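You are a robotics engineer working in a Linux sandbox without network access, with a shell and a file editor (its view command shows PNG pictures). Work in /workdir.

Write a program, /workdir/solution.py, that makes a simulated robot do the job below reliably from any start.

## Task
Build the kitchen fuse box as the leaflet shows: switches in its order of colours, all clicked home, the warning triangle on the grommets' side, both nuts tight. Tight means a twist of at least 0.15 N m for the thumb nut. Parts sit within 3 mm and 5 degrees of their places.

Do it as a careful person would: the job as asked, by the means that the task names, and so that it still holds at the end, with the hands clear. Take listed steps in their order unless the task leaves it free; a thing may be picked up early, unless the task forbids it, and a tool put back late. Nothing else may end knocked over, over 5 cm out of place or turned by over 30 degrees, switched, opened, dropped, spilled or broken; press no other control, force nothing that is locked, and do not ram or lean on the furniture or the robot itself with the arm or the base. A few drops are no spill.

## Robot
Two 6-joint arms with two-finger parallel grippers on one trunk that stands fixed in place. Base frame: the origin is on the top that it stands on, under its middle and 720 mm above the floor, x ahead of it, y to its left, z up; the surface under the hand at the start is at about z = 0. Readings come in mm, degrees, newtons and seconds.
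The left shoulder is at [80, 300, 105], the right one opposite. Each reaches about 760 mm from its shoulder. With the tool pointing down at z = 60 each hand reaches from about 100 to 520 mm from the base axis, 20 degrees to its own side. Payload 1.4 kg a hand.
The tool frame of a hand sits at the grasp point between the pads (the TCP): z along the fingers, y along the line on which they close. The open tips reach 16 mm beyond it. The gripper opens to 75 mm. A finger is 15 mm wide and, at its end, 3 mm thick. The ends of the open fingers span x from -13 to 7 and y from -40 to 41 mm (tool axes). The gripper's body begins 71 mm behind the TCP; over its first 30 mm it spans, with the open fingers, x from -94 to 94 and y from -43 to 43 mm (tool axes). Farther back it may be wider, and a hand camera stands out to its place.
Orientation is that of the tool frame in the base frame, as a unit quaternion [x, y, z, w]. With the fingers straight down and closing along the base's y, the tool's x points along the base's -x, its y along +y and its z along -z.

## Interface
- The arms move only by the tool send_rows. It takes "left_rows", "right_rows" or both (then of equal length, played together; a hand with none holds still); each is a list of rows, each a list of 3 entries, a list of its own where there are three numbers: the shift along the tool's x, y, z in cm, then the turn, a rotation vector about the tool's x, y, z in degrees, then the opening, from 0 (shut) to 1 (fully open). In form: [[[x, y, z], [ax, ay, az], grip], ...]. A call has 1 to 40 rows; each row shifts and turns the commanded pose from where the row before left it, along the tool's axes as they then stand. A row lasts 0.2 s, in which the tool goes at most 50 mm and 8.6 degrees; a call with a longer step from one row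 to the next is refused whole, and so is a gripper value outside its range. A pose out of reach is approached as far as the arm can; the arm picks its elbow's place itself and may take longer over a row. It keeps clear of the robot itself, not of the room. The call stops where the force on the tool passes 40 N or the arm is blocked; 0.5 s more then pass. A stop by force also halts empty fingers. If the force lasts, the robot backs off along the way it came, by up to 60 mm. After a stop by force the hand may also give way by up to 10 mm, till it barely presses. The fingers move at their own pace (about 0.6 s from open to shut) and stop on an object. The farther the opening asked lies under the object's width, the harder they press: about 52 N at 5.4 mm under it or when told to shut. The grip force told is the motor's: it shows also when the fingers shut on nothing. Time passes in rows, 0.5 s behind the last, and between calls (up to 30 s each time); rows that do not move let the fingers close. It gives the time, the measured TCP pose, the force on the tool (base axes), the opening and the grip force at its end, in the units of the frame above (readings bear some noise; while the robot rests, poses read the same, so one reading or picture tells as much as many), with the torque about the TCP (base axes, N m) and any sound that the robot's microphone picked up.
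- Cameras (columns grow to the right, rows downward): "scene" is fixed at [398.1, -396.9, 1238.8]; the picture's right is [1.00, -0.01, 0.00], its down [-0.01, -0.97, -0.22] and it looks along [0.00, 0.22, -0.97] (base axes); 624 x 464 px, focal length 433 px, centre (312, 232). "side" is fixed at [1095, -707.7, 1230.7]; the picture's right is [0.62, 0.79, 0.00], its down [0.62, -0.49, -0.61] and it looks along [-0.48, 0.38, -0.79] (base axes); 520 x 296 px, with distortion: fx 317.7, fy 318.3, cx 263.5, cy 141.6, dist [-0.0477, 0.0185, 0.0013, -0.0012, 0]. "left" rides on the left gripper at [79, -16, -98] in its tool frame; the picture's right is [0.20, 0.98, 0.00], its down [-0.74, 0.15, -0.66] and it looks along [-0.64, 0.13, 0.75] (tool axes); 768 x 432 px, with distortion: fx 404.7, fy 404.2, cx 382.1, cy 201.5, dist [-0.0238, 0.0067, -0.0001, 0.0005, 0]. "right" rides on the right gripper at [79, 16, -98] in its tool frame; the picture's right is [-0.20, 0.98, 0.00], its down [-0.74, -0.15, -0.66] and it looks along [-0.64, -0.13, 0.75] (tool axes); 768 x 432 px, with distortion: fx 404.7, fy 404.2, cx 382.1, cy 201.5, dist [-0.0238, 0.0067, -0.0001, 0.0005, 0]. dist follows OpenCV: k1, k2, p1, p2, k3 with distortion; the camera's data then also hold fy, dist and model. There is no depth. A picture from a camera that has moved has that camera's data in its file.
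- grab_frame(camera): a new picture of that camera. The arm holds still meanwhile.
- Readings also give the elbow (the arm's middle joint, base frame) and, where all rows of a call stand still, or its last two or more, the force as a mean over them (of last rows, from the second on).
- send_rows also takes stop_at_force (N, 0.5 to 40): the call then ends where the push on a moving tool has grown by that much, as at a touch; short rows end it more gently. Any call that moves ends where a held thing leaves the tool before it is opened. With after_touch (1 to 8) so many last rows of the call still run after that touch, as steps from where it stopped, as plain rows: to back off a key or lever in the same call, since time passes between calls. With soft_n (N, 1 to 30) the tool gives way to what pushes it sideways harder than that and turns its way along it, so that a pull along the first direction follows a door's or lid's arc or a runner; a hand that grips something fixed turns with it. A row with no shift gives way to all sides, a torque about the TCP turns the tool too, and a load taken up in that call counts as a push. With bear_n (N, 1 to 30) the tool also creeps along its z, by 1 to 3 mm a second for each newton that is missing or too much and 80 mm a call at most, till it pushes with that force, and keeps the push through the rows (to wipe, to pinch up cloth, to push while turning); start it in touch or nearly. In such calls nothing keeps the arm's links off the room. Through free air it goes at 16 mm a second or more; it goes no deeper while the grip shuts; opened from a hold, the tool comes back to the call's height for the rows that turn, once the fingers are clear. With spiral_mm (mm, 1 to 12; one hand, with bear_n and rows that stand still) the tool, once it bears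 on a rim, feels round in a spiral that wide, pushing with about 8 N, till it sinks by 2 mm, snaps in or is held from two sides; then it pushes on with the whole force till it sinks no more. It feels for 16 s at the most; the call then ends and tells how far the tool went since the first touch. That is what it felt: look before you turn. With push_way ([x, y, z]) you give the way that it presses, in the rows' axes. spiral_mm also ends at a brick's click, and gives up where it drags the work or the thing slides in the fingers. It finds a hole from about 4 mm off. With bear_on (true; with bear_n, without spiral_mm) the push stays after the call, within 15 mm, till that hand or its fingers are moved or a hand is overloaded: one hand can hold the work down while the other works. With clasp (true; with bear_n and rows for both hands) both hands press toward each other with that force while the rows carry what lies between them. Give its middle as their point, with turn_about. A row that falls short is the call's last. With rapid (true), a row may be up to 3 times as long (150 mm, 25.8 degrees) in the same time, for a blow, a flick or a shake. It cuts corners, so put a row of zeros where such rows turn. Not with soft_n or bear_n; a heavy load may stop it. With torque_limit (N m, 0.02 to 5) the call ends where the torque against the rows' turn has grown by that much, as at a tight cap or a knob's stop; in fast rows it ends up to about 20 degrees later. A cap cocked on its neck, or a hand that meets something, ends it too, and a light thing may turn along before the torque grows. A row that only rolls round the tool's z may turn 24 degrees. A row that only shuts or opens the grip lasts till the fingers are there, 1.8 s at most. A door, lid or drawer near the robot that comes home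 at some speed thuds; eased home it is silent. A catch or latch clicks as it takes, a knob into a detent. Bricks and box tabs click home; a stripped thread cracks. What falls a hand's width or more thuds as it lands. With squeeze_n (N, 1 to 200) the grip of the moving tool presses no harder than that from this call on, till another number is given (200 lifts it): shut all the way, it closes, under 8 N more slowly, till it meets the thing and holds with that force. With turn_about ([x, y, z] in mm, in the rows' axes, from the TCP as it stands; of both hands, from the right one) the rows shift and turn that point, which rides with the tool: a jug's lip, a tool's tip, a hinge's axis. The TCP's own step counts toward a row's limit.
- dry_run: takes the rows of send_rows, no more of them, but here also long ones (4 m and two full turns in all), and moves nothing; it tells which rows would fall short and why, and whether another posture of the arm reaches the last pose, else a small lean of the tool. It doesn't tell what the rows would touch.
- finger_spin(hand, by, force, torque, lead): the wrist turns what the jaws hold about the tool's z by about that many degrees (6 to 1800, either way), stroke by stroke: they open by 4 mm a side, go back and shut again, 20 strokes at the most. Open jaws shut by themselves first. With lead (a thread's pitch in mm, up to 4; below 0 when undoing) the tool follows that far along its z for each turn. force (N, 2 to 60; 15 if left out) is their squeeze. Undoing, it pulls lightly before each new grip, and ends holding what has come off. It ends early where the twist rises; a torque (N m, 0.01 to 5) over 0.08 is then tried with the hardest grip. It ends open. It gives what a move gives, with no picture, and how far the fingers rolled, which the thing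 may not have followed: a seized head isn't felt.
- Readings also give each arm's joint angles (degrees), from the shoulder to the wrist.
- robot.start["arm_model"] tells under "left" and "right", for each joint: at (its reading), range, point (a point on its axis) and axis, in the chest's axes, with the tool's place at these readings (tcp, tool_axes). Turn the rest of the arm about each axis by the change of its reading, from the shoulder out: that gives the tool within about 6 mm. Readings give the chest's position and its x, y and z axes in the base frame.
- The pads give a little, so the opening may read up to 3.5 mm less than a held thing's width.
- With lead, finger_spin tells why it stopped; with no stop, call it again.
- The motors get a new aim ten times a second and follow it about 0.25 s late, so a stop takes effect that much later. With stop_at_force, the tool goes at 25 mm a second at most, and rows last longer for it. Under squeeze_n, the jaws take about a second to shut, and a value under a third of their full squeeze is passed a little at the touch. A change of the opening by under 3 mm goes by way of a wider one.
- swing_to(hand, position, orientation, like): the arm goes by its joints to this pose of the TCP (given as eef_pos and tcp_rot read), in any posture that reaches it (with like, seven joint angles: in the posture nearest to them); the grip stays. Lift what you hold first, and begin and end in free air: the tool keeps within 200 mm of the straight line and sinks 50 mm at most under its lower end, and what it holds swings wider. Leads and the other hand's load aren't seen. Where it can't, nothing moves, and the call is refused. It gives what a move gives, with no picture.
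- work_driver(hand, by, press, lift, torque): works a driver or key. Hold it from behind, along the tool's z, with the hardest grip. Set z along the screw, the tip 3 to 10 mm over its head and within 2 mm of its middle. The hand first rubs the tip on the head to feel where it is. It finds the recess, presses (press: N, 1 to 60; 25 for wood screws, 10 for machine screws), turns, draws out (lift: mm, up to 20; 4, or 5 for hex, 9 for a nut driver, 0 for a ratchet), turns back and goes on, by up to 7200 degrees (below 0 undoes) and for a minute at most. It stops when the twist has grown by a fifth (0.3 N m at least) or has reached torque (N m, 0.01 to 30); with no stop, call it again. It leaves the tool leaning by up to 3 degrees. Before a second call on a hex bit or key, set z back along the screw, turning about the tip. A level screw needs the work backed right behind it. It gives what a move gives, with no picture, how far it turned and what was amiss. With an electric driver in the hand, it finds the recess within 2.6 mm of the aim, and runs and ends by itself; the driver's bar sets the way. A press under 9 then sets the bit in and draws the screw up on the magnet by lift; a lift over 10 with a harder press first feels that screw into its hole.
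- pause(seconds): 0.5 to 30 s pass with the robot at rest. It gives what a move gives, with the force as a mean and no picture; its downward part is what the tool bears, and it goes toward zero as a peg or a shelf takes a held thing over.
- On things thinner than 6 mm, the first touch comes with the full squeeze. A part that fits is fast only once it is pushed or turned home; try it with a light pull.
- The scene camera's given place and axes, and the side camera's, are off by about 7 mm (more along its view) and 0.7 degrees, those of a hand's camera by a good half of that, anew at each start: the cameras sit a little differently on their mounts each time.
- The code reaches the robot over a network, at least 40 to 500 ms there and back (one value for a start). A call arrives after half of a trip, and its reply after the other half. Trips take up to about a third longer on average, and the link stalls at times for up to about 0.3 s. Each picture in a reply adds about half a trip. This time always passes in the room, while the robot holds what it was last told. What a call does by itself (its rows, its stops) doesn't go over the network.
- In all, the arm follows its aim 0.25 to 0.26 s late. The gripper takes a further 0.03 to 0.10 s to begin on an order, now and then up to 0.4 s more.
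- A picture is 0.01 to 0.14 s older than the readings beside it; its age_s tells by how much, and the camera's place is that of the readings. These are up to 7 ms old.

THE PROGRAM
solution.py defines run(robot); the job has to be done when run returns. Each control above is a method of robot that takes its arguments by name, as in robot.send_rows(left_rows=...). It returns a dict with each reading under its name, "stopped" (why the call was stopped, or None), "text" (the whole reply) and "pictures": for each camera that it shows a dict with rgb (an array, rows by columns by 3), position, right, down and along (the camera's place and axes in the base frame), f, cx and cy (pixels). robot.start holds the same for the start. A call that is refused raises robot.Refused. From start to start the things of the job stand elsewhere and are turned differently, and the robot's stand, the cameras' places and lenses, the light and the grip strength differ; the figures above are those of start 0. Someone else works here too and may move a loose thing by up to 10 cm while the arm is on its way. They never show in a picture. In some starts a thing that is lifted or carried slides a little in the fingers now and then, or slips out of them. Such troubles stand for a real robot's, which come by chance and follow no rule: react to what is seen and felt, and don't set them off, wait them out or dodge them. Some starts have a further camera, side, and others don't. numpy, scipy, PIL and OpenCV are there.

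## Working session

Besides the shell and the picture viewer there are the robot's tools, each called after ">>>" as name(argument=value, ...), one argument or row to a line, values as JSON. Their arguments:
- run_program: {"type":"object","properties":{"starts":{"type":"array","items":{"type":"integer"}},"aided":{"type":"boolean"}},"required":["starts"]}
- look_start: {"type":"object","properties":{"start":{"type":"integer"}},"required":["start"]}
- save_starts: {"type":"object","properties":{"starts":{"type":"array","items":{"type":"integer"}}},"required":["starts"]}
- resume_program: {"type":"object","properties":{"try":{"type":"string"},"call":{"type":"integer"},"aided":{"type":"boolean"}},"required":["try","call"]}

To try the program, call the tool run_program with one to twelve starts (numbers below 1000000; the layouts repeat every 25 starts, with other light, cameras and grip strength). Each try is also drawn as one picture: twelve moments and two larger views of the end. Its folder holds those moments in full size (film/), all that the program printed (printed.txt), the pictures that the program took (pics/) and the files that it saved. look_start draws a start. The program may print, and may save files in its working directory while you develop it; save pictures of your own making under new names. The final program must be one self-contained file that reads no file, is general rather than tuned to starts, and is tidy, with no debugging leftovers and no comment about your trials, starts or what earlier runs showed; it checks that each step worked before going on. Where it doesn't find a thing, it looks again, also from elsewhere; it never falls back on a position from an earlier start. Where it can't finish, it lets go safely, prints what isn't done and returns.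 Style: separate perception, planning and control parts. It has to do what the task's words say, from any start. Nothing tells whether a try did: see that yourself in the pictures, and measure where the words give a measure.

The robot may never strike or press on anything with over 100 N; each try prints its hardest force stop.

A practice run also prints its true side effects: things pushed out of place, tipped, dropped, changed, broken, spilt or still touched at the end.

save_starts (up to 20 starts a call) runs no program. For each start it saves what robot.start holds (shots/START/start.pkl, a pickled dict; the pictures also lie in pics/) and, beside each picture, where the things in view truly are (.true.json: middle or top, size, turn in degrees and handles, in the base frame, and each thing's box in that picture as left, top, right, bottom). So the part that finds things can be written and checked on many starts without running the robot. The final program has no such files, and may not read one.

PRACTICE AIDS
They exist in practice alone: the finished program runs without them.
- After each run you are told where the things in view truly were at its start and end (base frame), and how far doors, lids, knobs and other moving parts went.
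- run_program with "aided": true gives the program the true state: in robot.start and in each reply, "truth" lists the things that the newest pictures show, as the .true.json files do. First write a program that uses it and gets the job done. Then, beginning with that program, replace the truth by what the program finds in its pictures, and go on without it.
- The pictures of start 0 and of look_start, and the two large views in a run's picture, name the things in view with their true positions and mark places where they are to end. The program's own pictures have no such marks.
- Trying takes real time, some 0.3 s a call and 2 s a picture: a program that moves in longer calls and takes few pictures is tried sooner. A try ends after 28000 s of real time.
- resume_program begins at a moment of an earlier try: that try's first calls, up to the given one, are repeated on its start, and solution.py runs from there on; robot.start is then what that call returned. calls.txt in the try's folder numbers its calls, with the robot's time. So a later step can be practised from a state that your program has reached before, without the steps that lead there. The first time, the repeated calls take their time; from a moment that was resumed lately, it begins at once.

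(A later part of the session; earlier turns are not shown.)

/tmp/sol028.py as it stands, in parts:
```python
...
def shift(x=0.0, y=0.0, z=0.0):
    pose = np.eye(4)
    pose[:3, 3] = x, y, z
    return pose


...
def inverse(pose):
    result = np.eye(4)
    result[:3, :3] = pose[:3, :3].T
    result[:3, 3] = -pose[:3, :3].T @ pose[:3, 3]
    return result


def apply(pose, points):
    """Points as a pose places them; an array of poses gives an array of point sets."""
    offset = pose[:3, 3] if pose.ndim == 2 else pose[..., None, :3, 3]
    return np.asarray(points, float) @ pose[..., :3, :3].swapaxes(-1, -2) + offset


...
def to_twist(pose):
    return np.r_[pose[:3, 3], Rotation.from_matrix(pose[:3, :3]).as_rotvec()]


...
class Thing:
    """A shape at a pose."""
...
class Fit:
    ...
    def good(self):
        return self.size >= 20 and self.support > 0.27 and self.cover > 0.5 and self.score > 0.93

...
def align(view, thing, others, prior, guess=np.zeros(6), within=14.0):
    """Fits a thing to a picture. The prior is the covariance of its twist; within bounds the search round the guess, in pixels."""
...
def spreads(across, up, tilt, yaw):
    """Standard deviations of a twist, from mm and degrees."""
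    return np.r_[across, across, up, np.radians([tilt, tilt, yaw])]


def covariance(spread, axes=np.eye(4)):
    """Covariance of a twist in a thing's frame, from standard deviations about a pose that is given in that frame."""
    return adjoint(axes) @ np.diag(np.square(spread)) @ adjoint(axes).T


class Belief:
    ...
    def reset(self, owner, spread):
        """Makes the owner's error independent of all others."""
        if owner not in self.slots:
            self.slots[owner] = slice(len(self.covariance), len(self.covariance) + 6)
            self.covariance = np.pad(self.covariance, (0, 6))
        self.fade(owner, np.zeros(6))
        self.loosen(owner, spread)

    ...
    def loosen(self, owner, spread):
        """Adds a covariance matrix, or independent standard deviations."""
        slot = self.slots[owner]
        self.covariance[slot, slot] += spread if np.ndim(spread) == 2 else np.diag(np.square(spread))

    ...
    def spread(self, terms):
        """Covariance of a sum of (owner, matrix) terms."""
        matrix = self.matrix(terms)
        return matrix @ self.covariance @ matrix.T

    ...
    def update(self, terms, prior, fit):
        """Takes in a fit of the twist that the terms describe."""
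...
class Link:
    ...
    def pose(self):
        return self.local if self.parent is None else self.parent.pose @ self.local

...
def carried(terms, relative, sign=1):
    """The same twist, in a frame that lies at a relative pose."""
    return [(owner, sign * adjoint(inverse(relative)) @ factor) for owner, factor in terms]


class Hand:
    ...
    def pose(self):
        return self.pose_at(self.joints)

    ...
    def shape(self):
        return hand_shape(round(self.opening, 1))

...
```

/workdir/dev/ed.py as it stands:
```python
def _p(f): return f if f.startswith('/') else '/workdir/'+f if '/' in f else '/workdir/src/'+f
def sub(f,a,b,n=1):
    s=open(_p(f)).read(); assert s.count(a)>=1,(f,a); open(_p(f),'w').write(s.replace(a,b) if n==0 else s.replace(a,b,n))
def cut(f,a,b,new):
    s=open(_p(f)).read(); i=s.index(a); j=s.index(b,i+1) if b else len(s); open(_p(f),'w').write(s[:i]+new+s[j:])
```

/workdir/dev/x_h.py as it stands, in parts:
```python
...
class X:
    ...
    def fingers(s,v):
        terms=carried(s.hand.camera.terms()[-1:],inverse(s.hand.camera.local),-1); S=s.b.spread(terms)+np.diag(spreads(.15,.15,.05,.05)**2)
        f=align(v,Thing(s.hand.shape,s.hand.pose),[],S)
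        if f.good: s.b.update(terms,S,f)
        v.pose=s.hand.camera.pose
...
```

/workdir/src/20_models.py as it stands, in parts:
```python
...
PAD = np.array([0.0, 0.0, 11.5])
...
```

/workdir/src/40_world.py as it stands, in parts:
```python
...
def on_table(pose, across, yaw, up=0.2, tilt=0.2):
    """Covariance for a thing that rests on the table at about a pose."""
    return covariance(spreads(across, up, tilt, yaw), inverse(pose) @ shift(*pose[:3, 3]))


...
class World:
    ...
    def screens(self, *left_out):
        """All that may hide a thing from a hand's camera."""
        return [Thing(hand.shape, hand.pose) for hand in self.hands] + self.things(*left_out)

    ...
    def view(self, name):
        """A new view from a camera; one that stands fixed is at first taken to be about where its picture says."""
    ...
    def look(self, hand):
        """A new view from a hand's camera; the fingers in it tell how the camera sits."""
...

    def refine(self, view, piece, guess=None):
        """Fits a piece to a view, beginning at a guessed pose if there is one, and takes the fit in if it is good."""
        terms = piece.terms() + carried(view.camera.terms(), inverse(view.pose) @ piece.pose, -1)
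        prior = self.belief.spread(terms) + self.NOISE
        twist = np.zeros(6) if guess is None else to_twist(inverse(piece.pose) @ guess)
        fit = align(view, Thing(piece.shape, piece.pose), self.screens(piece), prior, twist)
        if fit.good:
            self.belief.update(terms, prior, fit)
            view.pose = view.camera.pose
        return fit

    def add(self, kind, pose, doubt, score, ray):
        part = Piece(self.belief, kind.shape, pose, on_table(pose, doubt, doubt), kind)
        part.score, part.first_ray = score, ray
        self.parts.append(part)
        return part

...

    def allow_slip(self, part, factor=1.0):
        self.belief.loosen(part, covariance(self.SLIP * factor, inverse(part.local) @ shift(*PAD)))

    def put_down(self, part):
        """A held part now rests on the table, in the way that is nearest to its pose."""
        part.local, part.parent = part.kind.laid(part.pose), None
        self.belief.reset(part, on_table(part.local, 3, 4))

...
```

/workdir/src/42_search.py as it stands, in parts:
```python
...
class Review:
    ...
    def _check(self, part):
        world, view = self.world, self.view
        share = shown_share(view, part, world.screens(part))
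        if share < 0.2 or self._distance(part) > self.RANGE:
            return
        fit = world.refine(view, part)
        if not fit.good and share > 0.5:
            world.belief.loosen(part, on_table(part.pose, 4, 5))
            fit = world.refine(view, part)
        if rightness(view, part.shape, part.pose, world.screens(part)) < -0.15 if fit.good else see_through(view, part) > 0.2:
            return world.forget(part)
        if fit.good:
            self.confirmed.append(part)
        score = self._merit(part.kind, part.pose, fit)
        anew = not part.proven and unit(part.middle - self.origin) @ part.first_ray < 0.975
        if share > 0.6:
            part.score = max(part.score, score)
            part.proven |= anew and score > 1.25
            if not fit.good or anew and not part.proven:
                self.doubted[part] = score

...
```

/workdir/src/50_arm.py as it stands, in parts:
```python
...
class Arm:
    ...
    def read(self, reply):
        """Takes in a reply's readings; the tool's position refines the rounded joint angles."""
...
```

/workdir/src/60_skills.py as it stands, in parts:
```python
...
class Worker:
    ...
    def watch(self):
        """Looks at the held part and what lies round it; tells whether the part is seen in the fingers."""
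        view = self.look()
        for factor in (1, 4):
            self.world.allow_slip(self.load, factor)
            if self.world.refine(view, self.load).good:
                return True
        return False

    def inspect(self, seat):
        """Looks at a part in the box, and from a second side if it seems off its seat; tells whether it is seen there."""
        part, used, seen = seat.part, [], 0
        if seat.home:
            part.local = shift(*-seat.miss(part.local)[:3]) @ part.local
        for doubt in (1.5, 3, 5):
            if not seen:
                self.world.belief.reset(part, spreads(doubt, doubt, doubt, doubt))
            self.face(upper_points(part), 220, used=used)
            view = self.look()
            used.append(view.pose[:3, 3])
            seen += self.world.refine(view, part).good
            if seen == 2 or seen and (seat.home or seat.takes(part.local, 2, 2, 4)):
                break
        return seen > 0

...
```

View /workdir/view/a.png

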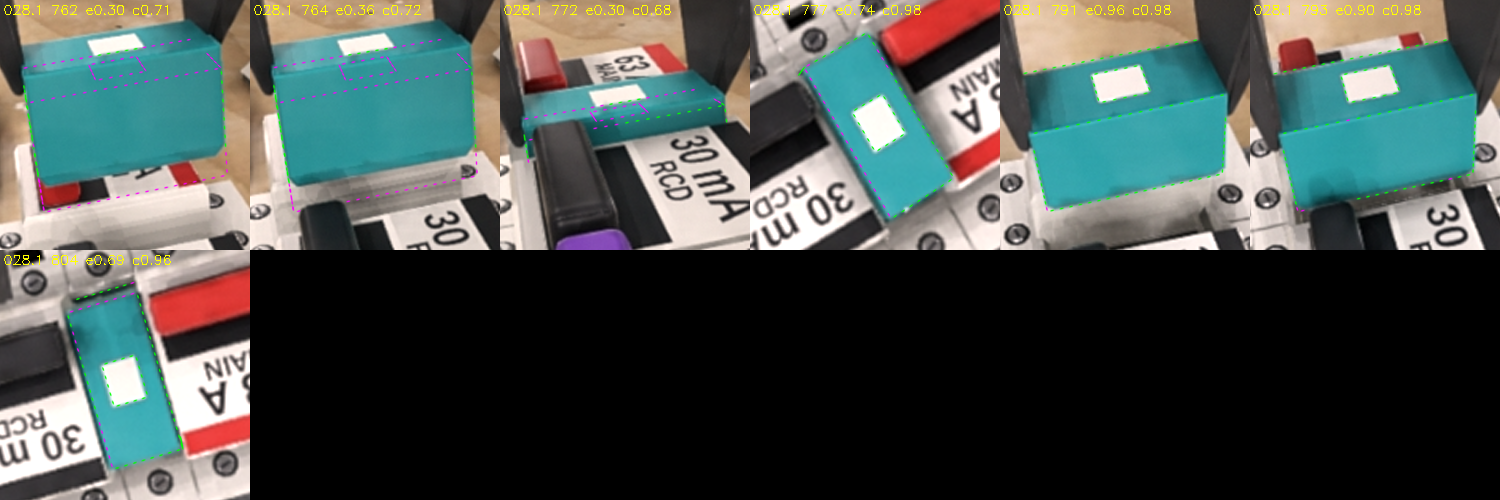

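```bash
cd /workdir; export OMP_NUM_THREADS=1 OPENBLAS_NUM_THREADS=1; cat > /tmp/e.py <<'E'
exec(open('/workdir/dev/ed.py').read())
cut('40_world.py','    def refine(self','    def add(self','''    def _prior(self, view, piece):
        """The terms and the covariance of the twist by which a piece may show off its place; its distance shows only by its size."""
        terms = piece.terms() + carried(view.camera.terms(), inverse(view.pose) @ piece.pose, -1)
        depth = np.r_[(apply(inverse(piece.pose), view.pose[:3, 3]) - piece.shape.middle) * 0.22 / piece.shape.radius, 0, 0, 0]
        return terms, self.belief.spread(terms) + self.NOISE + np.outer(depth, depth)

    def refine(self, view, piece, guess=None):
        """Fits a piece to a view, beginning at a guessed pose if there is one, and takes the fit in if it is good."""
        terms, prior = self._prior(view, piece)
        twist = np.zeros(6) if guess is None else to_twist(inverse(piece.pose) @ guess)
        fit = align(view, Thing(piece.shape, piece.pose), self.screens(piece), prior, twist)
        if fit.good:
            self.belief.update(terms, prior, fit)
            view.pose = view.camera.pose
        return fit

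    def track(self, view, part, slack):
        """Refines a part that may have moved by a covariance; it is taken to have done so if that fits clearly better."""
        prior = self._prior(view, part)[1]
        near = align(view, Thing(part.shape, part.pose), self.screens(part), prior)
        if near.score < part.kind.par + 0.2:
            far = align(view, Thing(part.shape, part.pose), self.screens(part), prior + slack)
            if not near.good or far.score > near.score + 0.12:
                self.belief.loosen(part, slack)
        return self.refine(view, part)

''')
cut('40_world.py','    def allow_slip','    def put_down','''    def track_held(self, view, part):
        """Refines a held part, which may have slid in the fingers."""
        slip = covariance(self.SLIP, inverse(part.local) @ shift(*PAD))
        self.belief.loosen(part, slip)
        return self.track(view, part, 16 * slip)

''')
cut('60_skills.py','''        view = self.look()
        for factor in (1, 4):''','    def inspect','''        return self.world.track_held(self.look(), self.load).good

''')
sub('60_skills.py','''        for doubt in (1.5, 3, 5):
            if not seen:
                self.world.belief.reset(part, spreads(doubt, doubt, doubt, doubt))
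''','''        self.world.belief.reset(part, spreads(1.5, 1.5, 1.5, 1.5))
        for _ in range(3):
''')
sub('60_skills.py',"seen += self.world.refine(view, part).good\n            if seen == 2","seen += self.world.track(view, part, covariance(spreads(4, 4, 5, 5))).good\n            if seen == 2")
sub('42_search.py','''        fit = world.refine(view, part)
        if not fit.good and share > 0.5:
            world.belief.loosen(part, on_table(part.pose, 4, 5))
            fit = world.refine(view, part)
''','''        fit = world.track(view, part, on_table(part.pose, 4, 5)) if share > 0.5 else world.refine(view, part)
''')
E
python /tmp/e.py; grep -n "allow_slip" src/*.py dev/x_dev.py; dev/mk.sh 18; (timeout 500 python dev/pr.py runs/028_start1 2>&1 | grep -v " fit " | cut -c1-130 | tail -60)
```

```text
3019 solution.py
    [37 t=0] ADD blue neutral bar [217.  -9.  11.] [0. 0. 1.] 1.39 est-true [-7.3  0.6 -0.9] yaw 0.1 tilt 0
    [37 t=0] ADD red main switch [480. 306.  40.] [0. 0. 1.] 1.27 est-true [-7.2  0.5 -1.2] yaw -0.4 tilt 0
    [37 t=0] ADD green breaker [386. 157.  40.] [0. 0. 1.] 1.23 est-true [-6.8  1.1 -1.3] yaw 0.2 tilt 0
    [37 t=0] ADD blue breaker [364.  -2.  40.] [0. 0. 1.] 1.22 est-true [-6.5  1.1 -1.2] yaw -0.4 tilt 0
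    [37 t=0] ADD yellow breaker [409. 219.  40.] [0. 0. 1.] 1.21 est-true [-7.4  0.5 -1.3] yaw 0.9 tilt 0
    [37 t=0] ADD orange breaker [355.  50.  40.] [0. 0. 1.] 1.14 est-true [-6.6  1.1 -1.3] yaw -0.1 tilt 0
    [37 t=0] ADD purple breaker [390.  98.  40.] [0. 0. 1.] 1.09 est-true [-7.6  1.4 -1.2] yaw 0.7 tilt 0
    [37 t=0] ADD black leakage switch [298. 313.  40.] [0. 0. 1.] 1.27 est-true [-6.8  1.1 -1.2] yaw 0.2 tilt 0
1 /048_right.png 26.5s
    [43 t=0] ADD surge cartridge [182. 236.  12.] [0. 0. 1.] 1.37 est-true [-5.1  1.7  0.1] yaw -0.0 tilt 0
    [43 t=0] ADD surge protector base [398. 293.  28.] [0. 0. 1.] 0.90 est-true [-2.8  0.7 -0.5] yaw -0.6 tilt 0
2 s/056_left.png 9.9s
    [48 t=0] ADD fuse box cover [ 559. -464.   34.] [0. 0. 1.] 1.21 est-true [ 0.2  0.  -0.2] yaw 0.3 tilt 0
3 /062_right.png 3.6s
4 /066_right.png 2.2s
    [54 t=0] ADD thumb nut [ 311. -582.    9.] [0. 0. 1.] 1.04 
5 /070_right.png 2.3s
    [57 t=0] ADD cable grommet [ 195. -125.   10.] [0. 0. 1.] 1.22 est-true [-1.8  3.   0.2] yaw 5.3 tilt 0
    [57 t=0] ADD cable grommet [ 151. -325.   10.] [0. 0. 1.] 1.20 est-true [-2.1  2.2  0.2] yaw -0.4 tilt 0
    [57 t=0] ADD busbar comb [  98. -131.    5.] [0. 1. 0.] 1.00 est-true [-2.4  2.8 -0.2] yaw 1.2 tilt 90
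    [57 t=0] ADD clear window [ 301. -441.    6.] [0. 0. 1.] 1.36 est-true [-0.7  2.9 -2.5] yaw 0.4 tilt 0
6 /074_right.png 5.1s
7 /078_right.png 1.3s
    [63 t=0] ADD comb holder [274.  86.   6.] [0. 0. 1.] 1.30 
8 /082_right.png 3.8s
9 /085_right.png 1.4s
10 s/091_left.png 1.1s
    [74 t=0] ADD green earth bar [286. 217.  11.] [0. 0. 1.] 1.04 est-true [-3.5  0.5 -0.8] yaw -0.3 tilt 0
11 s/095_left.png 4.2s
12 s/098_left.png 2.7s
13 s/102_left.png 0.2s
14 s/105_left.png 0.8s
15 s/109_left.png 1.0s
16 s/112_left.png 0.9s
    [94 t=0] ADD thumb nut [ 122. -450.    9.] [0. 0. 1.] 1.31 
17 /118_right.png 1.6s
18 /121_right.png 1.8s
  PART blue neutral bar [220.  -9.  12.] 1.45 True est-true [-3.8  1.2 -0.5] yaw 0.2 tilt 0
  PART red main switch [484. 305.  39.] 1.28 True est-true [-3.4  0.1 -1.6] yaw -0.5 tilt 0
  PART green breaker [389. 157.  40.] 1.23 True est-true [-3.9  0.8 -1. ] yaw 0.1 tilt 0
  PART blue breaker [366.  -2.  40.] 1.22 True est-true [-4.9  1.3 -0.9] yaw -0.5 tilt 0
  PART yellow breaker [412. 220.  40.] 1.21 True est-true [-4.2  0.9 -1.3] yaw 0.4 tilt 0
  PART orange breaker [357.  50.  40.] 1.14 True est-true [-4.6  1.2 -0.9] yaw -0.2 tilt 0
  PART purple breaker [393.  98.  40.] 1.21 True est-true [-5.1  1.5 -1.1] yaw -0.0 tilt 0
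  PART black leakage switch [302. 313.  40.] 1.32 True est-true [-2.9  0.7 -1. ] yaw 0.2 tilt 0
  PART surge cartridge [183. 236.  12.] 1.48 True est-true [-4.   1.6  0.2] yaw -0.2 tilt 0
  PART surge protector base [398. 293.  28.] 1.09 True est-true [-3.3  1.  -0.6] yaw -0.2 tilt 0
  PART fuse box cover [ 555. -462.   34.] 1.27 True est-true [-4.   1.8 -0.1] yaw 0.1 tilt 0
  PART thumb nut [ 302. -583.    9.] 1.22 True 
  PART cable grommet [ 193. -127.   10.] 1.48 True est-true [-4.1  1.2  0.1] yaw 0.2 tilt 0
  PART cable grommet [ 149. -325.   10.] 1.25 True est-true [-4.1  1.5  0.2] yaw -0.3 tilt 0
  PART busbar comb [  96. -132.    5.] 1.25 True est-true [-3.5  2.  -0.2] yaw 0.6 tilt 90
  PART clear window [ 300. -444.    7.] 1.36 True est-true [-1.9  0.4 -1.5] yaw -0.1 tilt 0
  PART comb holder [273.  86.   5.] 1.42 True 
  PART green earth bar [285. 218.  11.] 1.24 True est-true [-3.7  1.4 -0.8] yaw -0.3 tilt 0
  PART thumb nut [ 120. -448.    9.] 1.31 True 
  stands [array([462., -95.])] fences 0
missing []
```

>>> run_program(
  starts=[0,2,3,4,5,6,8,10,11,12,19,20],
  aided=true,
)

```text
start 0: the program ran to its end; ended at 2783 s after 1141 calls; force stops 0; side effects: none; picture: runs/029_start0/film.png
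truly, at the start (base frame, mm): busbar comb middle [97.0, 127.0, 5.0], turned -54.0 degrees; cable grommet middle [178.0, -248.0, 10.0], turned 167.0 degrees; cable grommet middle [187.0, -358.0, 10.0], turned -32.0 degrees; fuse box cover middle [623.0, -469.0, 34.0], turned -174.0 degrees; red main switch middle [589.0, 159.0, 41.0], turned 19.0 degrees; surge protector base middle [449.0, 232.0, 29.0], turned 143.0 degrees; black leakage switch middle [173.0, 314.0, 41.0], turned 157.0 degrees; purple hob breaker middle [355.0, 99.0, 41.0], turned -87.0 degrees; blue oven breaker middle [298.0, -12.0, 41.0], turned -87.0 degrees; yellow socket breaker middle [361.0, 213.0, 41.0], turned -119.0 degrees; orange fridge breaker middle [349.0, 48.0, 41.0], turned -86.0 degrees; green light breaker middle [397.0, 149.0, 41.0], turned -86.0 degrees; surge cartridge middle [237.0, 179.0, 12.0], turned 174.0 degrees; blue neutral bar middle [305.0, -387.0, 12.0], turned -61.0 degrees; green earth bar middle [526.0, 287.0, 12.0], turned -115.0 degrees; clear window middle [388.0, -568.0, 9.0], turned -18.0 degrees
truly, at the end (base frame, mm): busbar comb middle [294.0, -217.0, 72.0], turned 90.0 degrees; cable grommet middle [246.0, -180.0, 26.0], turned -90.0 degrees; cable grommet middle [246.0, -125.0, 26.0], turned -90.0 degrees; fuse box cover middle [331.0, -180.0, 71.0], turned -90.0 degrees; red main switch middle [330.0, -108.0, 59.0], turned -90.0 degrees; surge protector base middle [330.0, -135.0, 48.0], turned -90.0 degrees; black leakage switch middle [330.0, -162.0, 59.0], turned -90.0 degrees; purple hob breaker middle [330.0, -189.0, 59.0], turned -90.0 degrees; blue oven breaker middle [330.0, -207.0, 59.0], turned -90.0 degrees; yellow socket breaker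 middle [330.0, -225.0, 59.0], turned -90.0 degrees; orange fridge breaker middle [330.0, -243.0, 59.0], turned -90.0 degrees; green light breaker middle [330.0, -261.0, 59.0], turned -90.0 degrees; surge cartridge middle [331.0, -135.0, 81.0], turned 90.0 degrees; blue neutral bar middle [394.0, -155.0, 28.0], turned -90.0 degrees; green earth bar middle [394.0, -235.0, 28.0], turned 90.0 degrees; clear window middle [331.0, -180.0, 110.0], turned 90.0 degrees
done 18 retries 0|The fuse box is built.|[1141 t=2783] wall 4289 robot 2457|

start 2: the program ran to its end; ended at 2796 s after 1159 calls; force stops 0; side effects: none; picture: runs/029_start2/film.png
truly, at the start (base frame, mm): busbar comb middle [138.0, 115.0, 5.0], turned -64.0 degrees; cable grommet middle [201.0, -469.0, 10.0], turned -74.0 degrees; cable grommet middle [194.0, -260.0, 10.0], turned -14.0 degrees; fuse box cover middle [551.0, -513.0, 34.0], turned -59.0 degrees; red main switch middle [439.0, 301.0, 41.0], turned -28.0 degrees; surge protector base middle [544.0, 182.0, 29.0], turned -9.0 degrees; black leakage switch middle [157.0, 224.0, 41.0], turned -56.0 degrees; purple hob breaker middle [251.0, 13.0, 41.0], turned -89.0 degrees; blue oven breaker middle [298.0, -39.0, 41.0], turned -92.0 degrees; yellow socket breaker middle [260.0, 182.0, 41.0], turned -79.0 degrees; orange fridge breaker middle [411.0, 22.0, 41.0], turned -85.0 degrees; green light breaker middle [386.0, 134.0, 41.0], turned -114.0 degrees; surge cartridge middle [335.0, 344.0, 12.0], turned -91.0 degrees; blue neutral bar middle [285.0, 250.0, 12.0], turned 84.0 degrees; green earth bar middle [155.0, -186.0, 12.0], turned 170.0 degrees; clear window middle [329.0, -467.0, 9.0], turned -85.0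 degrees
truly, at the end (base frame, mm): busbar comb middle [295.0, -215.0, 72.0], turned 90.0 degrees; cable grommet middle [247.0, -125.0, 26.0], turned 90.0 degrees; cable grommet middle [246.0, -180.0, 26.0], turned -90.0 degrees; fuse box cover middle [330.0, -179.0, 71.0], turned -90.0 degrees; red main switch middle [330.0, -108.0, 59.0], turned -90.0 degrees; surge protector base middle [330.0, -135.0, 48.0], turned -90.0 degrees; black leakage switch middle [330.0, -162.0, 59.0], turned -90.0 degrees; purple hob breaker middle [330.0, -189.0, 59.0], turned -90.0 degrees; blue oven breaker middle [330.0, -207.0, 59.0], turned -90.0 degrees; yellow socket breaker middle [330.0, -225.0, 59.0], turned -90.0 degrees; orange fridge breaker middle [330.0, -243.0, 59.0], turned -90.0 degrees; green light breaker middle [330.0, -261.0, 59.0], turned -90.0 degrees; surge cartridge middle [330.0, -135.0, 80.0], turned 90.0 degrees; blue neutral bar middle [394.0, -155.0, 28.0], turned -90.0 degrees; green earth bar middle [394.0, -235.0, 28.0], turned -90.0 degrees; clear window middle [330.0, -179.0, 110.0], turned -90.0 degrees
done 18 retries 2|The fuse box is built.|[1159 t=2796] wall 4439 robot 2536|

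start 3: the program ran to its end; ended at 8506 s after 3378 calls; force stops 0; side effects: none; picture: runs/029_start3/film.png
truly, at the start (base frame, mm): busbar comb middle [74.0, 550.0, 5.0], turned -123.0 degrees; cable grommet middle [108.0, 46.0, 10.0], turned 159.0 degrees; cable grommet middle [145.0, 181.0, 10.0], turned 84.0 degrees; fuse box cover middle [589.0, -121.0, 34.0], turned 133.0 degrees; red main switch middle [470.0, 641.0, 41.0], turned 31.0 degrees; surge protector base middle [186.0, 388.0, 29.0], turned 96.0 degrees; black leakage switch middle [559.0, 661.0, 41.0], turned 157.0 degrees; purple hob breaker middle [359.0, 504.0, 41.0], turned -103.0 degrees; blue oven breaker middle [370.0, 411.0, 41.0], turned -89.0 degrees; yellow socket breaker middle [339.0, 601.0, 41.0], turned -122.0 degrees; orange fridge breaker middle [408.0, 456.0, 41.0], turned -89.0 degrees; green light breaker middle [477.0, 556.0, 41.0], turned -104.0 degrees; surge cartridge middle [434.0, 359.0, 12.0], turned 19.0 degrees; blue neutral bar middle [360.0, 695.0, 12.0], turned -173.0 degrees; green earth bar middle [158.0, 301.0, 12.0], turned -166.0 degrees; clear window middle [360.0, -214.0, 9.0], turned -124.0 degrees
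truly, at the end (base frame, mm): busbar comb middle [294.0, 185.0, 72.0], turned 90.0 degrees; cable grommet middle [246.0, 220.0, 26.0], turned 90.0 degrees; fuse box cover middle [330.0, 219.0, 71.0], turned -90.0 degrees; red main switch middle [330.0, 292.0, 59.0], turned -90.0 degrees; surge protector base middle [330.0, 265.0, 48.0], turned -90.0 degrees; black leakage switch middle [330.0, 238.0, 59.0], turned -90.0 degrees; purple hob breaker middle [330.0, 211.0, 59.0], turned -90.0 degrees; blue oven breaker middle [330.0, 193.0, 59.0], turned -90.0 degrees; yellow socket breaker middle [330.0, 175.0, 59.0], turned -90.0 degrees; orange fridge breaker middle [330.0, 157.0, 59.0], turned -90.0 degrees; green light breaker middle [330.0, 139.0, 59.0], turned -90.0 degrees; surge cartridge middle [330.0, 265.0, 80.0], turned -90.0 degrees; blue neutral bar middle [394.0, 245.0, 28.0], turned 90.0 degrees; green earth bar middle [394.0, 165.0, 28.0], turned -90.0 degrees; clear window middle [360.0, -214.0, 9.0], turned -124.0 degrees; thumb nut middle [394.0, 305.0, 97.0], turned 172.0 degrees
done 15 retries 16|Not done: thumb nut, thumb nut, clear window.|[3378 t=8506] wall 9320 robot 7240|

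start 4: the program ran to its end; ended at 3335 s after 1214 calls; force stops 0; side effects: none; picture: runs/029_start4/film.png
truly, at the start (base frame, mm): busbar comb middle [312.0, 408.0, 5.0], turned 12.0 degrees; cable grommet middle [191.0, 19.0, 10.0], turned 7.0 degrees; cable grommet middle [144.0, -446.0, 10.0], turned -127.0 degrees; fuse box cover middle [494.0, -400.0, 34.0], turned 12.0 degrees; red main switch middle [480.0, 245.0, 41.0], turned -111.0 degrees; surge protector base middle [469.0, 339.0, 29.0], turned -121.0 degrees; black leakage switch middle [536.0, 420.0, 41.0], turned 113.0 degrees; purple hob breaker middle [372.0, 195.0, 41.0], turned -78.0 degrees; blue oven breaker middle [382.0, 87.0, 41.0], turned -85.0 degrees; yellow socket breaker middle [265.0, 297.0, 41.0], turned -73.0 degrees; orange fridge breaker middle [377.0, 144.0, 41.0], turned -93.0 degrees; green light breaker middle [368.0, 285.0, 41.0], turned -109.0 degrees; surge cartridge middle [133.0, 175.0, 12.0], turned -29.0 degrees; blue neutral bar middle [139.0, -164.0, 12.0], turned -135.0 degrees; green earth bar middle [242.0, 83.0, 12.0], turned 3.0 degrees; clear window middle [268.0, -454.0, 9.0], turned 99.0 degrees
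truly, at the end (base frame, mm): busbar comb middle [294.0, -117.0, 72.0], turned 90.0 degrees; cable grommet middle [246.0, -25.0, 26.0], turned -90.0 degrees; cable grommet middle [247.0, -80.0, 26.0], turned -90.0 degrees; fuse box cover middle [331.0, -79.0, 71.0], turned -90.0 degrees; red main switch middle [330.0, -8.0, 59.0], turned -90.0 degrees; surge protector base middle [330.0, -35.0, 48.0], turned -90.0 degrees; black leakage switch middle [330.0, -62.0, 59.0], turned -90.0 degrees; purple hob breaker middle [330.0, -89.0, 59.0], turned -90.0 degrees; blue oven breaker middle [330.0, -107.0, 59.0], turned -90.0 degrees; yellow socket breaker middle [330.0, -125.0, 59.0], turned -90.0 degrees; orange fridge breaker middle [330.0, -143.0, 59.0], turned -90.0 degrees; green light breaker middle [330.0, -161.0, 59.0], turned -90.0 degrees; surge cartridge middle [330.0, -35.0, 80.0], turned -90.0 degrees; blue neutral bar middle [394.0, -55.0, 28.0], turned -90.0 degrees; green earth bar middle [394.0, -135.0, 28.0], turned -90.0 degrees; clear window middle [331.0, -79.0, 110.0], turned -90.0 degrees
done 18 retries 2|The fuse box is built.|[1214 t=3335] wall 4968 robot 2834|

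start 5: the program ran to its end; ended at 771 s after 231 calls; force stops 0; side effects: none; picture: runs/029_start5/film.png
truly, at the start (base frame, mm): busbar comb middle [136.0, -70.0, 15.0], turned -2.0 degrees; cable grommet middle [155.0, -316.0, 10.0], turned -93.0 degrees; cable grommet middle [103.0, -417.0, 10.0], turned 88.0 degrees; fuse box cover middle [466.0, -519.0, 34.0], turned -162.0 degrees; red main switch middle [343.0, 282.0, 41.0], turned 95.0 degrees; surge protector base middle [162.0, 189.0, 29.0], turned -118.0 degrees; black leakage switch middle [449.0, 231.0, 41.0], turned -74.0 degrees; purple hob breaker middle [292.0, 103.0, 41.0], turned -81.0 degrees; blue oven breaker middle [251.0, -9.0, 41.0], turned -88.0 degrees; yellow socket breaker middle [327.0, 215.0, 41.0], turned -107.0 degrees; orange fridge breaker middle [371.0, 22.0, 41.0], turned -89.0 degrees; green light breaker middle [329.0, 59.0, 41.0], turned -91.0 degrees; surge cartridge middle [92.0, -2.0, 12.0], turned 81.0 degrees; blue neutral bar middle [394.0, 129.0, 12.0], turned -58.0 degrees; green earth bar middle [124.0, -148.0, 12.0], turned 107.0 degrees; clear window middle [222.0, -457.0, 9.0], turned -71.0 degrees
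truly, at the end (base frame, mm): busbar comb middle [136.0, -70.0, 15.0], turned -2.0 degrees; cable grommet middle [155.0, -316.0, 10.0], turned -93.0 degrees; cable grommet middle [103.0, -417.0, 10.0], turned 88.0 degrees; fuse box cover middle [466.0, -519.0, 34.0], turned -162.0 degrees; red main switch middle [343.0, 282.0, 41.0], turned 95.0 degrees; surge protector base middle [162.0, 189.0, 29.0], turned -118.0 degrees; black leakage switch middle [449.0, 231.0, 41.0], turned -74.0 degrees; purple hob breaker middle [292.0, 103.0, 41.0], turned -81.0 degrees; blue oven breaker middle [251.0, -9.0, 41.0], turned -88.0 degrees; yellow socket breaker middle [327.0, 215.0, 41.0], turned -107.0 degrees; orange fridge breaker middle [371.0, 22.0, 41.0], turned -89.0 degrees; green light breaker middle [329.0, 59.0, 41.0], turned -91.0 degrees; surge cartridge middle [92.0, -2.0, 12.0], turned 81.0 degrees; blue neutral bar middle [344.0, -155.0, 28.0], turned 90.0 degrees; green earth bar middle [38.0, -137.0, 12.0], turned 106.0 degrees; clear window middle [222.0, -457.0, 9.0], turned -71.0 degrees
done 1 retries 14|Not done: green earth bar, cable grommet, cable grommet, red main switch, surge protector base, black leakage switch, purple breaker, blue breaker, yellow break|[231 t=771] wall 2267 robot 553|

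start 6: the program ran to its end; ended at 2140 s after 852 calls; force stops 0; side effects: none; picture: runs/029_start6/film.png
truly, at the start (base frame, mm): busbar comb middle [143.0, 134.0, 5.0], turned 12.0 degrees; cable grommet middle [271.0, -355.0, 10.0], turned 107.0 degrees; cable grommet middle [178.0, -350.0, 10.0], turned -164.0 degrees; fuse box cover middle [533.0, -470.0, 34.0], turned 92.0 degrees; red main switch middle [440.0, 124.0, 41.0], turned 2.0 degrees; surge protector base middle [239.0, 232.0, 29.0], turned -167.0 degrees; black leakage switch middle [554.0, 243.0, 41.0], turned -57.0 degrees; purple hob breaker middle [338.0, 147.0, 41.0], turned -93.0 degrees; blue oven breaker middle [377.0, 47.0, 41.0], turned -86.0 degrees; yellow socket breaker middle [422.0, 255.0, 41.0], turned -102.0 degrees; orange fridge breaker middle [346.0, 104.0, 41.0], turned -90.0 degrees; green light breaker middle [335.0, 199.0, 41.0], turned -106.0 degrees; surge cartridge middle [514.0, 331.0, 12.0], turned -6.0 degrees; blue neutral bar middle [84.0, 44.0, 12.0], turned -12.0 degrees; green earth bar middle [164.0, 13.0, 12.0], turned 118.0 degrees; clear window middle [331.0, -382.0, 9.0], turned -89.0 degrees
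truly, at the end (base frame, mm): busbar comb middle [294.0, -166.0, 72.0], turned 91.0 degrees; cable grommet middle [246.0, -75.0, 26.0], turned -90.0 degrees; cable grommet middle [246.0, -130.0, 26.0], turned -90.0 degrees; fuse box cover middle [330.0, -130.0, 71.0], turned -90.0 degrees; red main switch middle [330.0, -58.0, 59.0], turned -90.0 degrees; surge protector base middle [330.0, -85.0, 48.0], turned -90.0 degrees; black leakage switch middle [330.0, -112.0, 59.0], turned -90.0 degrees; purple hob breaker middle [330.0, -139.0, 59.0], turned -90.0 degrees; blue oven breaker middle [330.0, -157.0, 59.0], turned -90.0 degrees; yellow socket breaker middle [330.0, -175.0, 59.0], turned -90.0 degrees; orange fridge breaker middle [330.0, -193.0, 59.0], turned -90.0 degrees; green light breaker middle [330.0, -211.0, 59.0], turned -90.0 degrees; surge cartridge middle [330.0, -85.0, 80.0], turned -91.0 degrees; blue neutral bar middle [394.0, -105.0, 28.0], turned -90.0 degrees; green earth bar middle [394.0, -185.0, 28.0], turned -90.0 degrees; clear window middle [331.0, -382.0, 9.0], turned -89.0 degrees
done 15 retries 7|Not done: thumb nut, thumb nut, clear window.|[852 t=2140] wall 3705 robot 1855|

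start 8: the program ran to its end; ended at 8677 s after 3485 calls; force stops 0; side effects: none; picture: runs/029_start8/film.png
truly, at the start (base frame, mm): busbar comb middle [527.0, 579.0, 5.0], turned 3.0 degrees; cable grommet middle [222.0, 51.0, 10.0], turned -88.0 degrees; cable grommet middle [111.0, 183.0, 10.0], turned 78.0 degrees; fuse box cover middle [567.0, -92.0, 34.0], turned -87.0 degrees; red main switch middle [514.0, 533.0, 41.0], turned -89.0 degrees; surge protector base middle [389.0, 727.0, 29.0], turned 114.0 degrees; black leakage switch middle [519.0, 654.0, 41.0], turned 0.0 degrees; purple hob breaker middle [342.0, 485.0, 41.0], turned -79.0 degrees; blue oven breaker middle [348.0, 404.0, 41.0], turned -87.0 degrees; yellow socket breaker middle [306.0, 639.0, 41.0], turned -98.0 degrees; orange fridge breaker middle [364.0, 445.0, 41.0], turned -90.0 degrees; green light breaker middle [333.0, 590.0, 41.0], turned -82.0 degrees; surge cartridge middle [228.0, 366.0, 12.0], turned 62.0 degrees; blue neutral bar middle [160.0, 296.0, 12.0], turned 76.0 degrees; green earth bar middle [145.0, 477.0, 12.0], turned 19.0 degrees; clear window middle [191.0, -57.0, 9.0], turned -169.0 degrees
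truly, at the end (base frame, mm): busbar comb middle [296.0, 183.0, 72.0], turned 91.0 degrees; cable grommet middle [247.0, 275.0, 26.0], turned 90.0 degrees; cable grommet middle [246.0, 220.0, 26.0], turned 90.0 degrees; fuse box cover middle [329.0, 221.0, 71.0], turned -90.0 degrees; red main switch middle [330.0, 292.0, 59.0], turned -90.0 degrees; surge protector base middle [330.0, 265.0, 48.0], turned -90.0 degrees; black leakage switch middle [330.0, 238.0, 59.0], turned -90.0 degrees; purple hob breaker middle [330.0, 211.0, 59.0], turned -90.0 degrees; blue oven breaker middle [330.0, 193.0, 59.0], turned -90.0 degrees; yellow socket breaker middle [330.0, 175.0, 59.0], turned -90.0 degrees; orange fridge breaker middle [330.0, 157.0, 59.0], turned -90.0 degrees; green light breaker middle [330.0, 139.0, 59.0], turned -90.0 degrees; surge cartridge middle [330.0, 265.0, 80.0], turned 90.0 degrees; blue neutral bar middle [394.0, 245.0, 28.0], turned 90.0 degrees; green earth bar middle [394.0, 165.0, 28.0], turned -90.0 degrees; clear window middle [191.0, -57.0, 9.0], turned -169.0 degrees
done 15 retries 17|Not done: thumb nut, thumb nut, clear window.|[3485 t=8676] wall 9672 robot 7497|

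start 10: the program ran to its end; ended at 3008 s after 1110 calls; force stops 0; side effects: none; picture: runs/029_start10/film.png
truly, at the start (base frame, mm): busbar comb middle [98.0, 38.0, 5.0], turned 78.0 degrees; cable grommet middle [287.0, -603.0, 10.0], turned -67.0 degrees; cable grommet middle [349.0, -587.0, 10.0], turned 88.0 degrees; fuse box cover middle [509.0, -539.0, 34.0], turned 69.0 degrees; red main switch middle [681.0, 198.0, 41.0], turned 129.0 degrees; surge protector base middle [435.0, 346.0, 29.0], turned 100.0 degrees; black leakage switch middle [310.0, 289.0, 41.0], turned -92.0 degrees; purple hob breaker middle [257.0, -19.0, 41.0], turned -53.0 degrees; blue oven breaker middle [365.0, -34.0, 41.0], turned -89.0 degrees; yellow socket breaker middle [406.0, 95.0, 41.0], turned -93.0 degrees; orange fridge breaker middle [349.0, 54.0, 41.0], turned -83.0 degrees; green light breaker middle [363.0, 171.0, 41.0], turned -125.0 degrees; surge cartridge middle [254.0, 173.0, 12.0], turned -109.0 degrees; blue neutral bar middle [437.0, 3.0, 12.0], turned 99.0 degrees; green earth bar middle [98.0, -130.0, 12.0], turned 180.0 degrees; clear window middle [229.0, -419.0, 9.0], turned -129.0 degrees
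truly, at the end (base frame, mm): busbar comb middle [294.0, -217.0, 72.0], turned 90.0 degrees; cable grommet middle [246.0, -125.0, 26.0], turned 90.0 degrees; cable grommet middle [246.0, -180.0, 26.0], turned 90.0 degrees; fuse box cover middle [331.0, -179.0, 71.0], turned -90.0 degrees; red main switch middle [330.0, -108.0, 59.0], turned -90.0 degrees; surge protector base middle [330.0, -135.0, 48.0], turned -90.0 degrees; black leakage switch middle [330.0, -162.0, 59.0], turned -90.0 degrees; purple hob breaker middle [330.0, -189.0, 59.0], turned -90.0 degrees; blue oven breaker middle [330.0, -207.0, 59.0], turned -90.0 degrees; yellow socket breaker middle [330.0, -225.0, 59.0], turned -90.0 degrees; orange fridge breaker middle [330.0, -243.0, 59.0], turned -90.0 degrees; green light breaker middle [330.0, -261.0, 59.0], turned -90.0 degrees; surge cartridge middle [330.0, -135.0, 81.0], turned -89.0 degrees; blue neutral bar middle [394.0, -155.0, 28.0], turned 90.0 degrees; green earth bar middle [394.0, -235.0, 28.0], turned 90.0 degrees; clear window middle [336.0, -180.0, 112.0], turned 88.0 degrees
done 17 retries 16|Not done: clear window.|[1110 t=3008] wall 4635 robot 2665|

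start 11: the program ran to its end; ended at 4745 s after 1859 calls; force stops 0; side effects: none; picture: runs/029_start11/film.png
truly, at the start (base frame, mm): busbar comb middle [185.0, 105.0, 5.0], turned -102.0 degrees; cable grommet middle [220.0, -253.0, 10.0], turned -112.0 degrees; cable grommet middle [76.0, -82.0, 10.0], turned -120.0 degrees; fuse box cover middle [542.0, -226.0, 34.0], turned 40.0 degrees; red main switch middle [655.0, 561.0, 41.0], turned -109.0 degrees; surge protector base middle [467.0, 588.0, 29.0], turned -49.0 degrees; black leakage switch middle [483.0, 486.0, 41.0], turned 49.0 degrees; purple hob breaker middle [343.0, 403.0, 41.0], turned -104.0 degrees; blue oven breaker middle [358.0, 279.0, 41.0], turned -78.0 degrees; yellow socket breaker middle [307.0, 496.0, 41.0], turned -73.0 degrees; orange fridge breaker middle [384.0, 339.0, 41.0], turned -108.0 degrees; green light breaker middle [364.0, 445.0, 41.0], turned -90.0 degrees; surge cartridge middle [163.0, 548.0, 12.0], turned 49.0 degrees; blue neutral bar middle [209.0, 277.0, 12.0], turned 107.0 degrees; green earth bar middle [372.0, 574.0, 12.0], turned 28.0 degrees; clear window middle [288.0, -106.0, 9.0], turned 10.0 degrees
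truly, at the end (base frame, mm): busbar comb middle [295.0, 84.0, 72.0], turned 90.0 degrees; cable grommet middle [246.0, 175.0, 26.0], turned -90.0 degrees; cable grommet middle [246.0, 120.0, 26.0], turned -90.0 degrees; fuse box cover middle [329.0, 119.0, 71.0], turned -90.0 degrees; red main switch middle [330.0, 192.0, 59.0], turned -90.0 degrees; surge protector base middle [330.0, 165.0, 48.0], turned -90.0 degrees; black leakage switch middle [330.0, 138.0, 59.0], turned -90.0 degrees; purple hob breaker middle [330.0, 111.0, 59.0], turned -90.0 degrees; blue oven breaker middle [330.0, 93.0, 59.0], turned -90.0 degrees; yellow socket breaker middle [330.0, 75.0, 59.0], turned -90.0 degrees; orange fridge breaker middle [330.0, 57.0, 59.0], turned -90.0 degrees; green light breaker middle [330.0, 39.0, 59.0], turned -90.0 degrees; surge cartridge middle [330.0, 165.0, 80.0], turned -91.0 degrees; blue neutral bar middle [394.0, 145.0, 28.0], turned 90.0 degrees; green earth bar middle [394.0, 65.0, 28.0], turned -90.0 degrees; clear window middle [288.0, -106.0, 9.0], turned 10.0 degrees
done 15 retries 12|Not done: thumb nut, thumb nut, clear window.|[1859 t=4745] wall 6222 robot 4129|

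start 12: the program ran to its end; ended at 5509 s after 2424 calls; force stops 0; side effects: none; picture: runs/029_start12/film.png
truly, at the start (base frame, mm): busbar comb middle [154.0, 16.0, 5.0], turned 56.0 degrees; cable grommet middle [370.0, -150.0, 10.0], turned 55.0 degrees; cable grommet middle [198.0, -261.0, 10.0], turned -57.0 degrees; fuse box cover middle [516.0, -362.0, 34.0], turned 51.0 degrees; red main switch middle [470.0, 384.0, 41.0], turned -86.0 degrees; surge protector base middle [572.0, 359.0, 29.0], turned 149.0 degrees; black leakage switch middle [209.0, 478.0, 41.0], turned -173.0 degrees; purple hob breaker middle [371.0, 306.0, 41.0], turned -84.0 degrees; blue oven breaker middle [374.0, 196.0, 41.0], turned -86.0 degrees; yellow socket breaker middle [384.0, 441.0, 41.0], turned -89.0 degrees; orange fridge breaker middle [393.0, 256.0, 41.0], turned -82.0 degrees; green light breaker middle [338.0, 376.0, 41.0], turned -115.0 degrees; surge cartridge middle [212.0, 252.0, 12.0], turned 132.0 degrees; blue neutral bar middle [335.0, 522.0, 12.0], turned -108.0 degrees; green earth bar middle [167.0, 127.0, 12.0], turned 105.0 degrees; clear window middle [157.0, -152.0, 9.0], turned -23.0 degrees
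truly, at the end (base frame, mm): busbar comb middle [294.0, -17.0, 72.0], turned 90.0 degrees; cable grommet middle [247.0, 75.0, 26.0], turned 90.0 degrees; cable grommet middle [246.0, 20.0, 26.0], turned 90.0 degrees; fuse box cover middle [331.0, 21.0, 71.0], turned -90.0 degrees; red main switch middle [330.0, 92.0, 59.0], turned -90.0 degrees; surge protector base middle [330.0, 65.0, 48.0], turned -90.0 degrees; black leakage switch middle [330.0, 38.0, 59.0], turned -90.0 degrees; purple hob breaker middle [330.0, 11.0, 59.0], turned -90.0 degrees; blue oven breaker middle [330.0, -7.0, 59.0], turned -90.0 degrees; yellow socket breaker middle [330.0, -25.0, 59.0], turned -91.0 degrees; orange fridge breaker middle [330.0, -43.0, 59.0], turned -90.0 degrees; green light breaker middle [330.0, -61.0, 59.0], turned -90.0 degrees; surge cartridge middle [330.0, 64.0, 80.0], turned 90.0 degrees; green earth bar middle [394.0, -35.0, 28.0], turned 91.0 degrees; clear window middle [157.0, -152.0, 9.0], turned -24.0 degrees; thumb nut middle [394.0, 105.0, 97.0], turned -132.0 degrees
done 15 retries 12|Not done: thumb nut, thumb nut, clear window.|[2424 t=5509] wall 7115 robot 4873|

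start 19: the program ran to its end; ended at 9520 s after 3714 calls; force stops 0; side effects: none; picture: runs/029_start19/film.png
truly, at the start (base frame, mm): busbar comb middle [454.0, 455.0, 5.0], turned 94.0 degrees; cable grommet middle [454.0, 302.0, 10.0], turned 84.0 degrees; cable grommet middle [228.0, -75.0, 10.0], turned -114.0 degrees; fuse box cover middle [588.0, -92.0, 34.0], turned 97.0 degrees; red main switch middle [470.0, 552.0, 41.0], turned -85.0 degrees; surge protector base middle [566.0, 589.0, 29.0], turned 20.0 degrees; black leakage switch middle [518.0, 665.0, 41.0], turned 90.0 degrees; purple hob breaker middle [336.0, 498.0, 41.0], turned -70.0 degrees; blue oven breaker middle [264.0, 387.0, 41.0], turned -58.0 degrees; yellow socket breaker middle [267.0, 599.0, 41.0], turned -121.0 degrees; orange fridge breaker middle [374.0, 396.0, 41.0], turned -91.0 degrees; green light breaker middle [371.0, 544.0, 41.0], turned -90.0 degrees; surge cartridge middle [480.0, 738.0, 12.0], turned 39.0 degrees; blue neutral bar middle [86.0, 494.0, 12.0], turned 56.0 degrees; green earth bar middle [159.0, 676.0, 12.0], turned -46.0 degrees; clear window middle [378.0, -89.0, 9.0], turned 61.0 degrees
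truly, at the end (base frame, mm): busbar comb middle [294.0, 185.0, 72.0], turned 90.0 degrees; cable grommet middle [246.0, 275.0, 26.0], turned -90.0 degrees; fuse box cover middle [329.0, 221.0, 71.0], turned -90.0 degrees; red main switch middle [330.0, 292.0, 59.0], turned -90.0 degrees; surge protector base middle [330.0, 265.0, 48.0], turned -90.0 degrees; black leakage switch middle [330.0, 238.0, 59.0], turned -90.0 degrees; purple hob breaker middle [330.0, 211.0, 59.0], turned -90.0 degrees; blue oven breaker middle [330.0, 193.0, 59.0], turned -90.0 degrees; yellow socket breaker middle [330.0, 175.0, 59.0], turned -90.0 degrees; orange fridge breaker middle [330.0, 157.0, 59.0], turned -90.0 degrees; green light breaker middle [330.0, 139.0, 59.0], turned -90.0 degrees; surge cartridge middle [330.0, 265.0, 80.0], turned 89.0 degrees; blue neutral bar middle [394.0, 245.0, 28.0], turned -90.0 degrees; green earth bar middle [394.0, 165.0, 28.0], turned 90.0 degrees; clear window middle [378.0, -89.0, 9.0], turned 61.0 degrees; thumb nut middle [394.0, 305.0, 97.0], turned -128.0 degrees
done 15 retries 16|Not done: thumb nut, thumb nut, clear window.|[3714 t=9520] wall 12139 robot 9618|

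start 20: the program ran to its end; ended at 4972 s after 1386 calls; force stops 1, the hardest at 40 N; side effects: none; picture: runs/029_start20/film.png
truly, at the start (base frame, mm): busbar comb middle [122.0, 175.0, 5.0], turned 152.0 degrees; cable grommet middle [229.0, 28.0, 10.0], turned -99.0 degrees; cable grommet middle [163.0, -173.0, 10.0], turned 174.0 degrees; fuse box cover middle [430.0, -139.0, 34.0], turned 131.0 degrees; red main switch middle [603.0, 598.0, 41.0], turned 103.0 degrees; surge protector base middle [15.0, 462.0, 9.0], turned -81.0 degrees; black leakage switch middle [421.0, 538.0, 41.0], turned -138.0 degrees; purple hob breaker middle [349.0, 444.0, 41.0], turned -100.0 degrees; blue oven breaker middle [286.0, 329.0, 41.0], turned -98.0 degrees; yellow socket breaker middle [302.0, 561.0, 41.0], turned -85.0 degrees; orange fridge breaker middle [347.0, 383.0, 41.0], turned -92.0 degrees; green light breaker middle [304.0, 496.0, 41.0], turned -97.0 degrees; surge cartridge middle [125.0, 652.0, 12.0], turned 2.0 degrees; blue neutral bar middle [68.0, 550.0, 12.0], turned 27.0 degrees; green earth bar middle [402.0, 656.0, 12.0], turned -16.0 degrees; clear window middle [132.0, -49.0, 9.0], turned -111.0 degrees
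truly, at the end (base frame, mm): busbar comb middle [122.0, 175.0, 5.0], turned 152.0 degrees; cable grommet middle [197.0, 225.0, 26.0], turned -90.0 degrees; cable grommet middle [197.0, 170.0, 26.0], turned -90.0 degrees; fuse box cover middle [436.0, -139.0, 34.0], turned 130.0 degrees; red main switch middle [280.0, 242.0, 59.0], turned -90.0 degrees; surge protector base middle [280.0, 215.0, 48.0], turned -90.0 degrees; black leakage switch middle [280.0, 188.0, 59.0], turned -90.0 degrees; purple hob breaker middle [280.0, 161.0, 59.0], turned -90.0 degrees; blue oven breaker middle [280.0, 143.0, 59.0], turned -90.0 degrees; yellow socket breaker middle [280.0, 125.0, 59.0], turned -90.0 degrees; orange fridge breaker middle [280.0, 107.0, 59.0], turned -90.0 degrees; green light breaker middle [263.0, 417.0, 47.0], turned -73.0 degrees; surge cartridge middle [125.0, 652.0, 12.0], turned 2.0 degrees; blue neutral bar middle [344.0, 195.0, 28.0], turned -90.0 degrees; green earth bar middle [344.0, 115.0, 28.0], turned -90.0 degrees; clear window middle [132.0, -49.0, 9.0], turned -111.0 degrees
done 11 retries 23|Not done: green breaker, busbar comb, surge cartridge, fuse box cover, thumb nut, thumb nut, clear window.|[1386 t=4972] wall 8394 robot 3519|
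```

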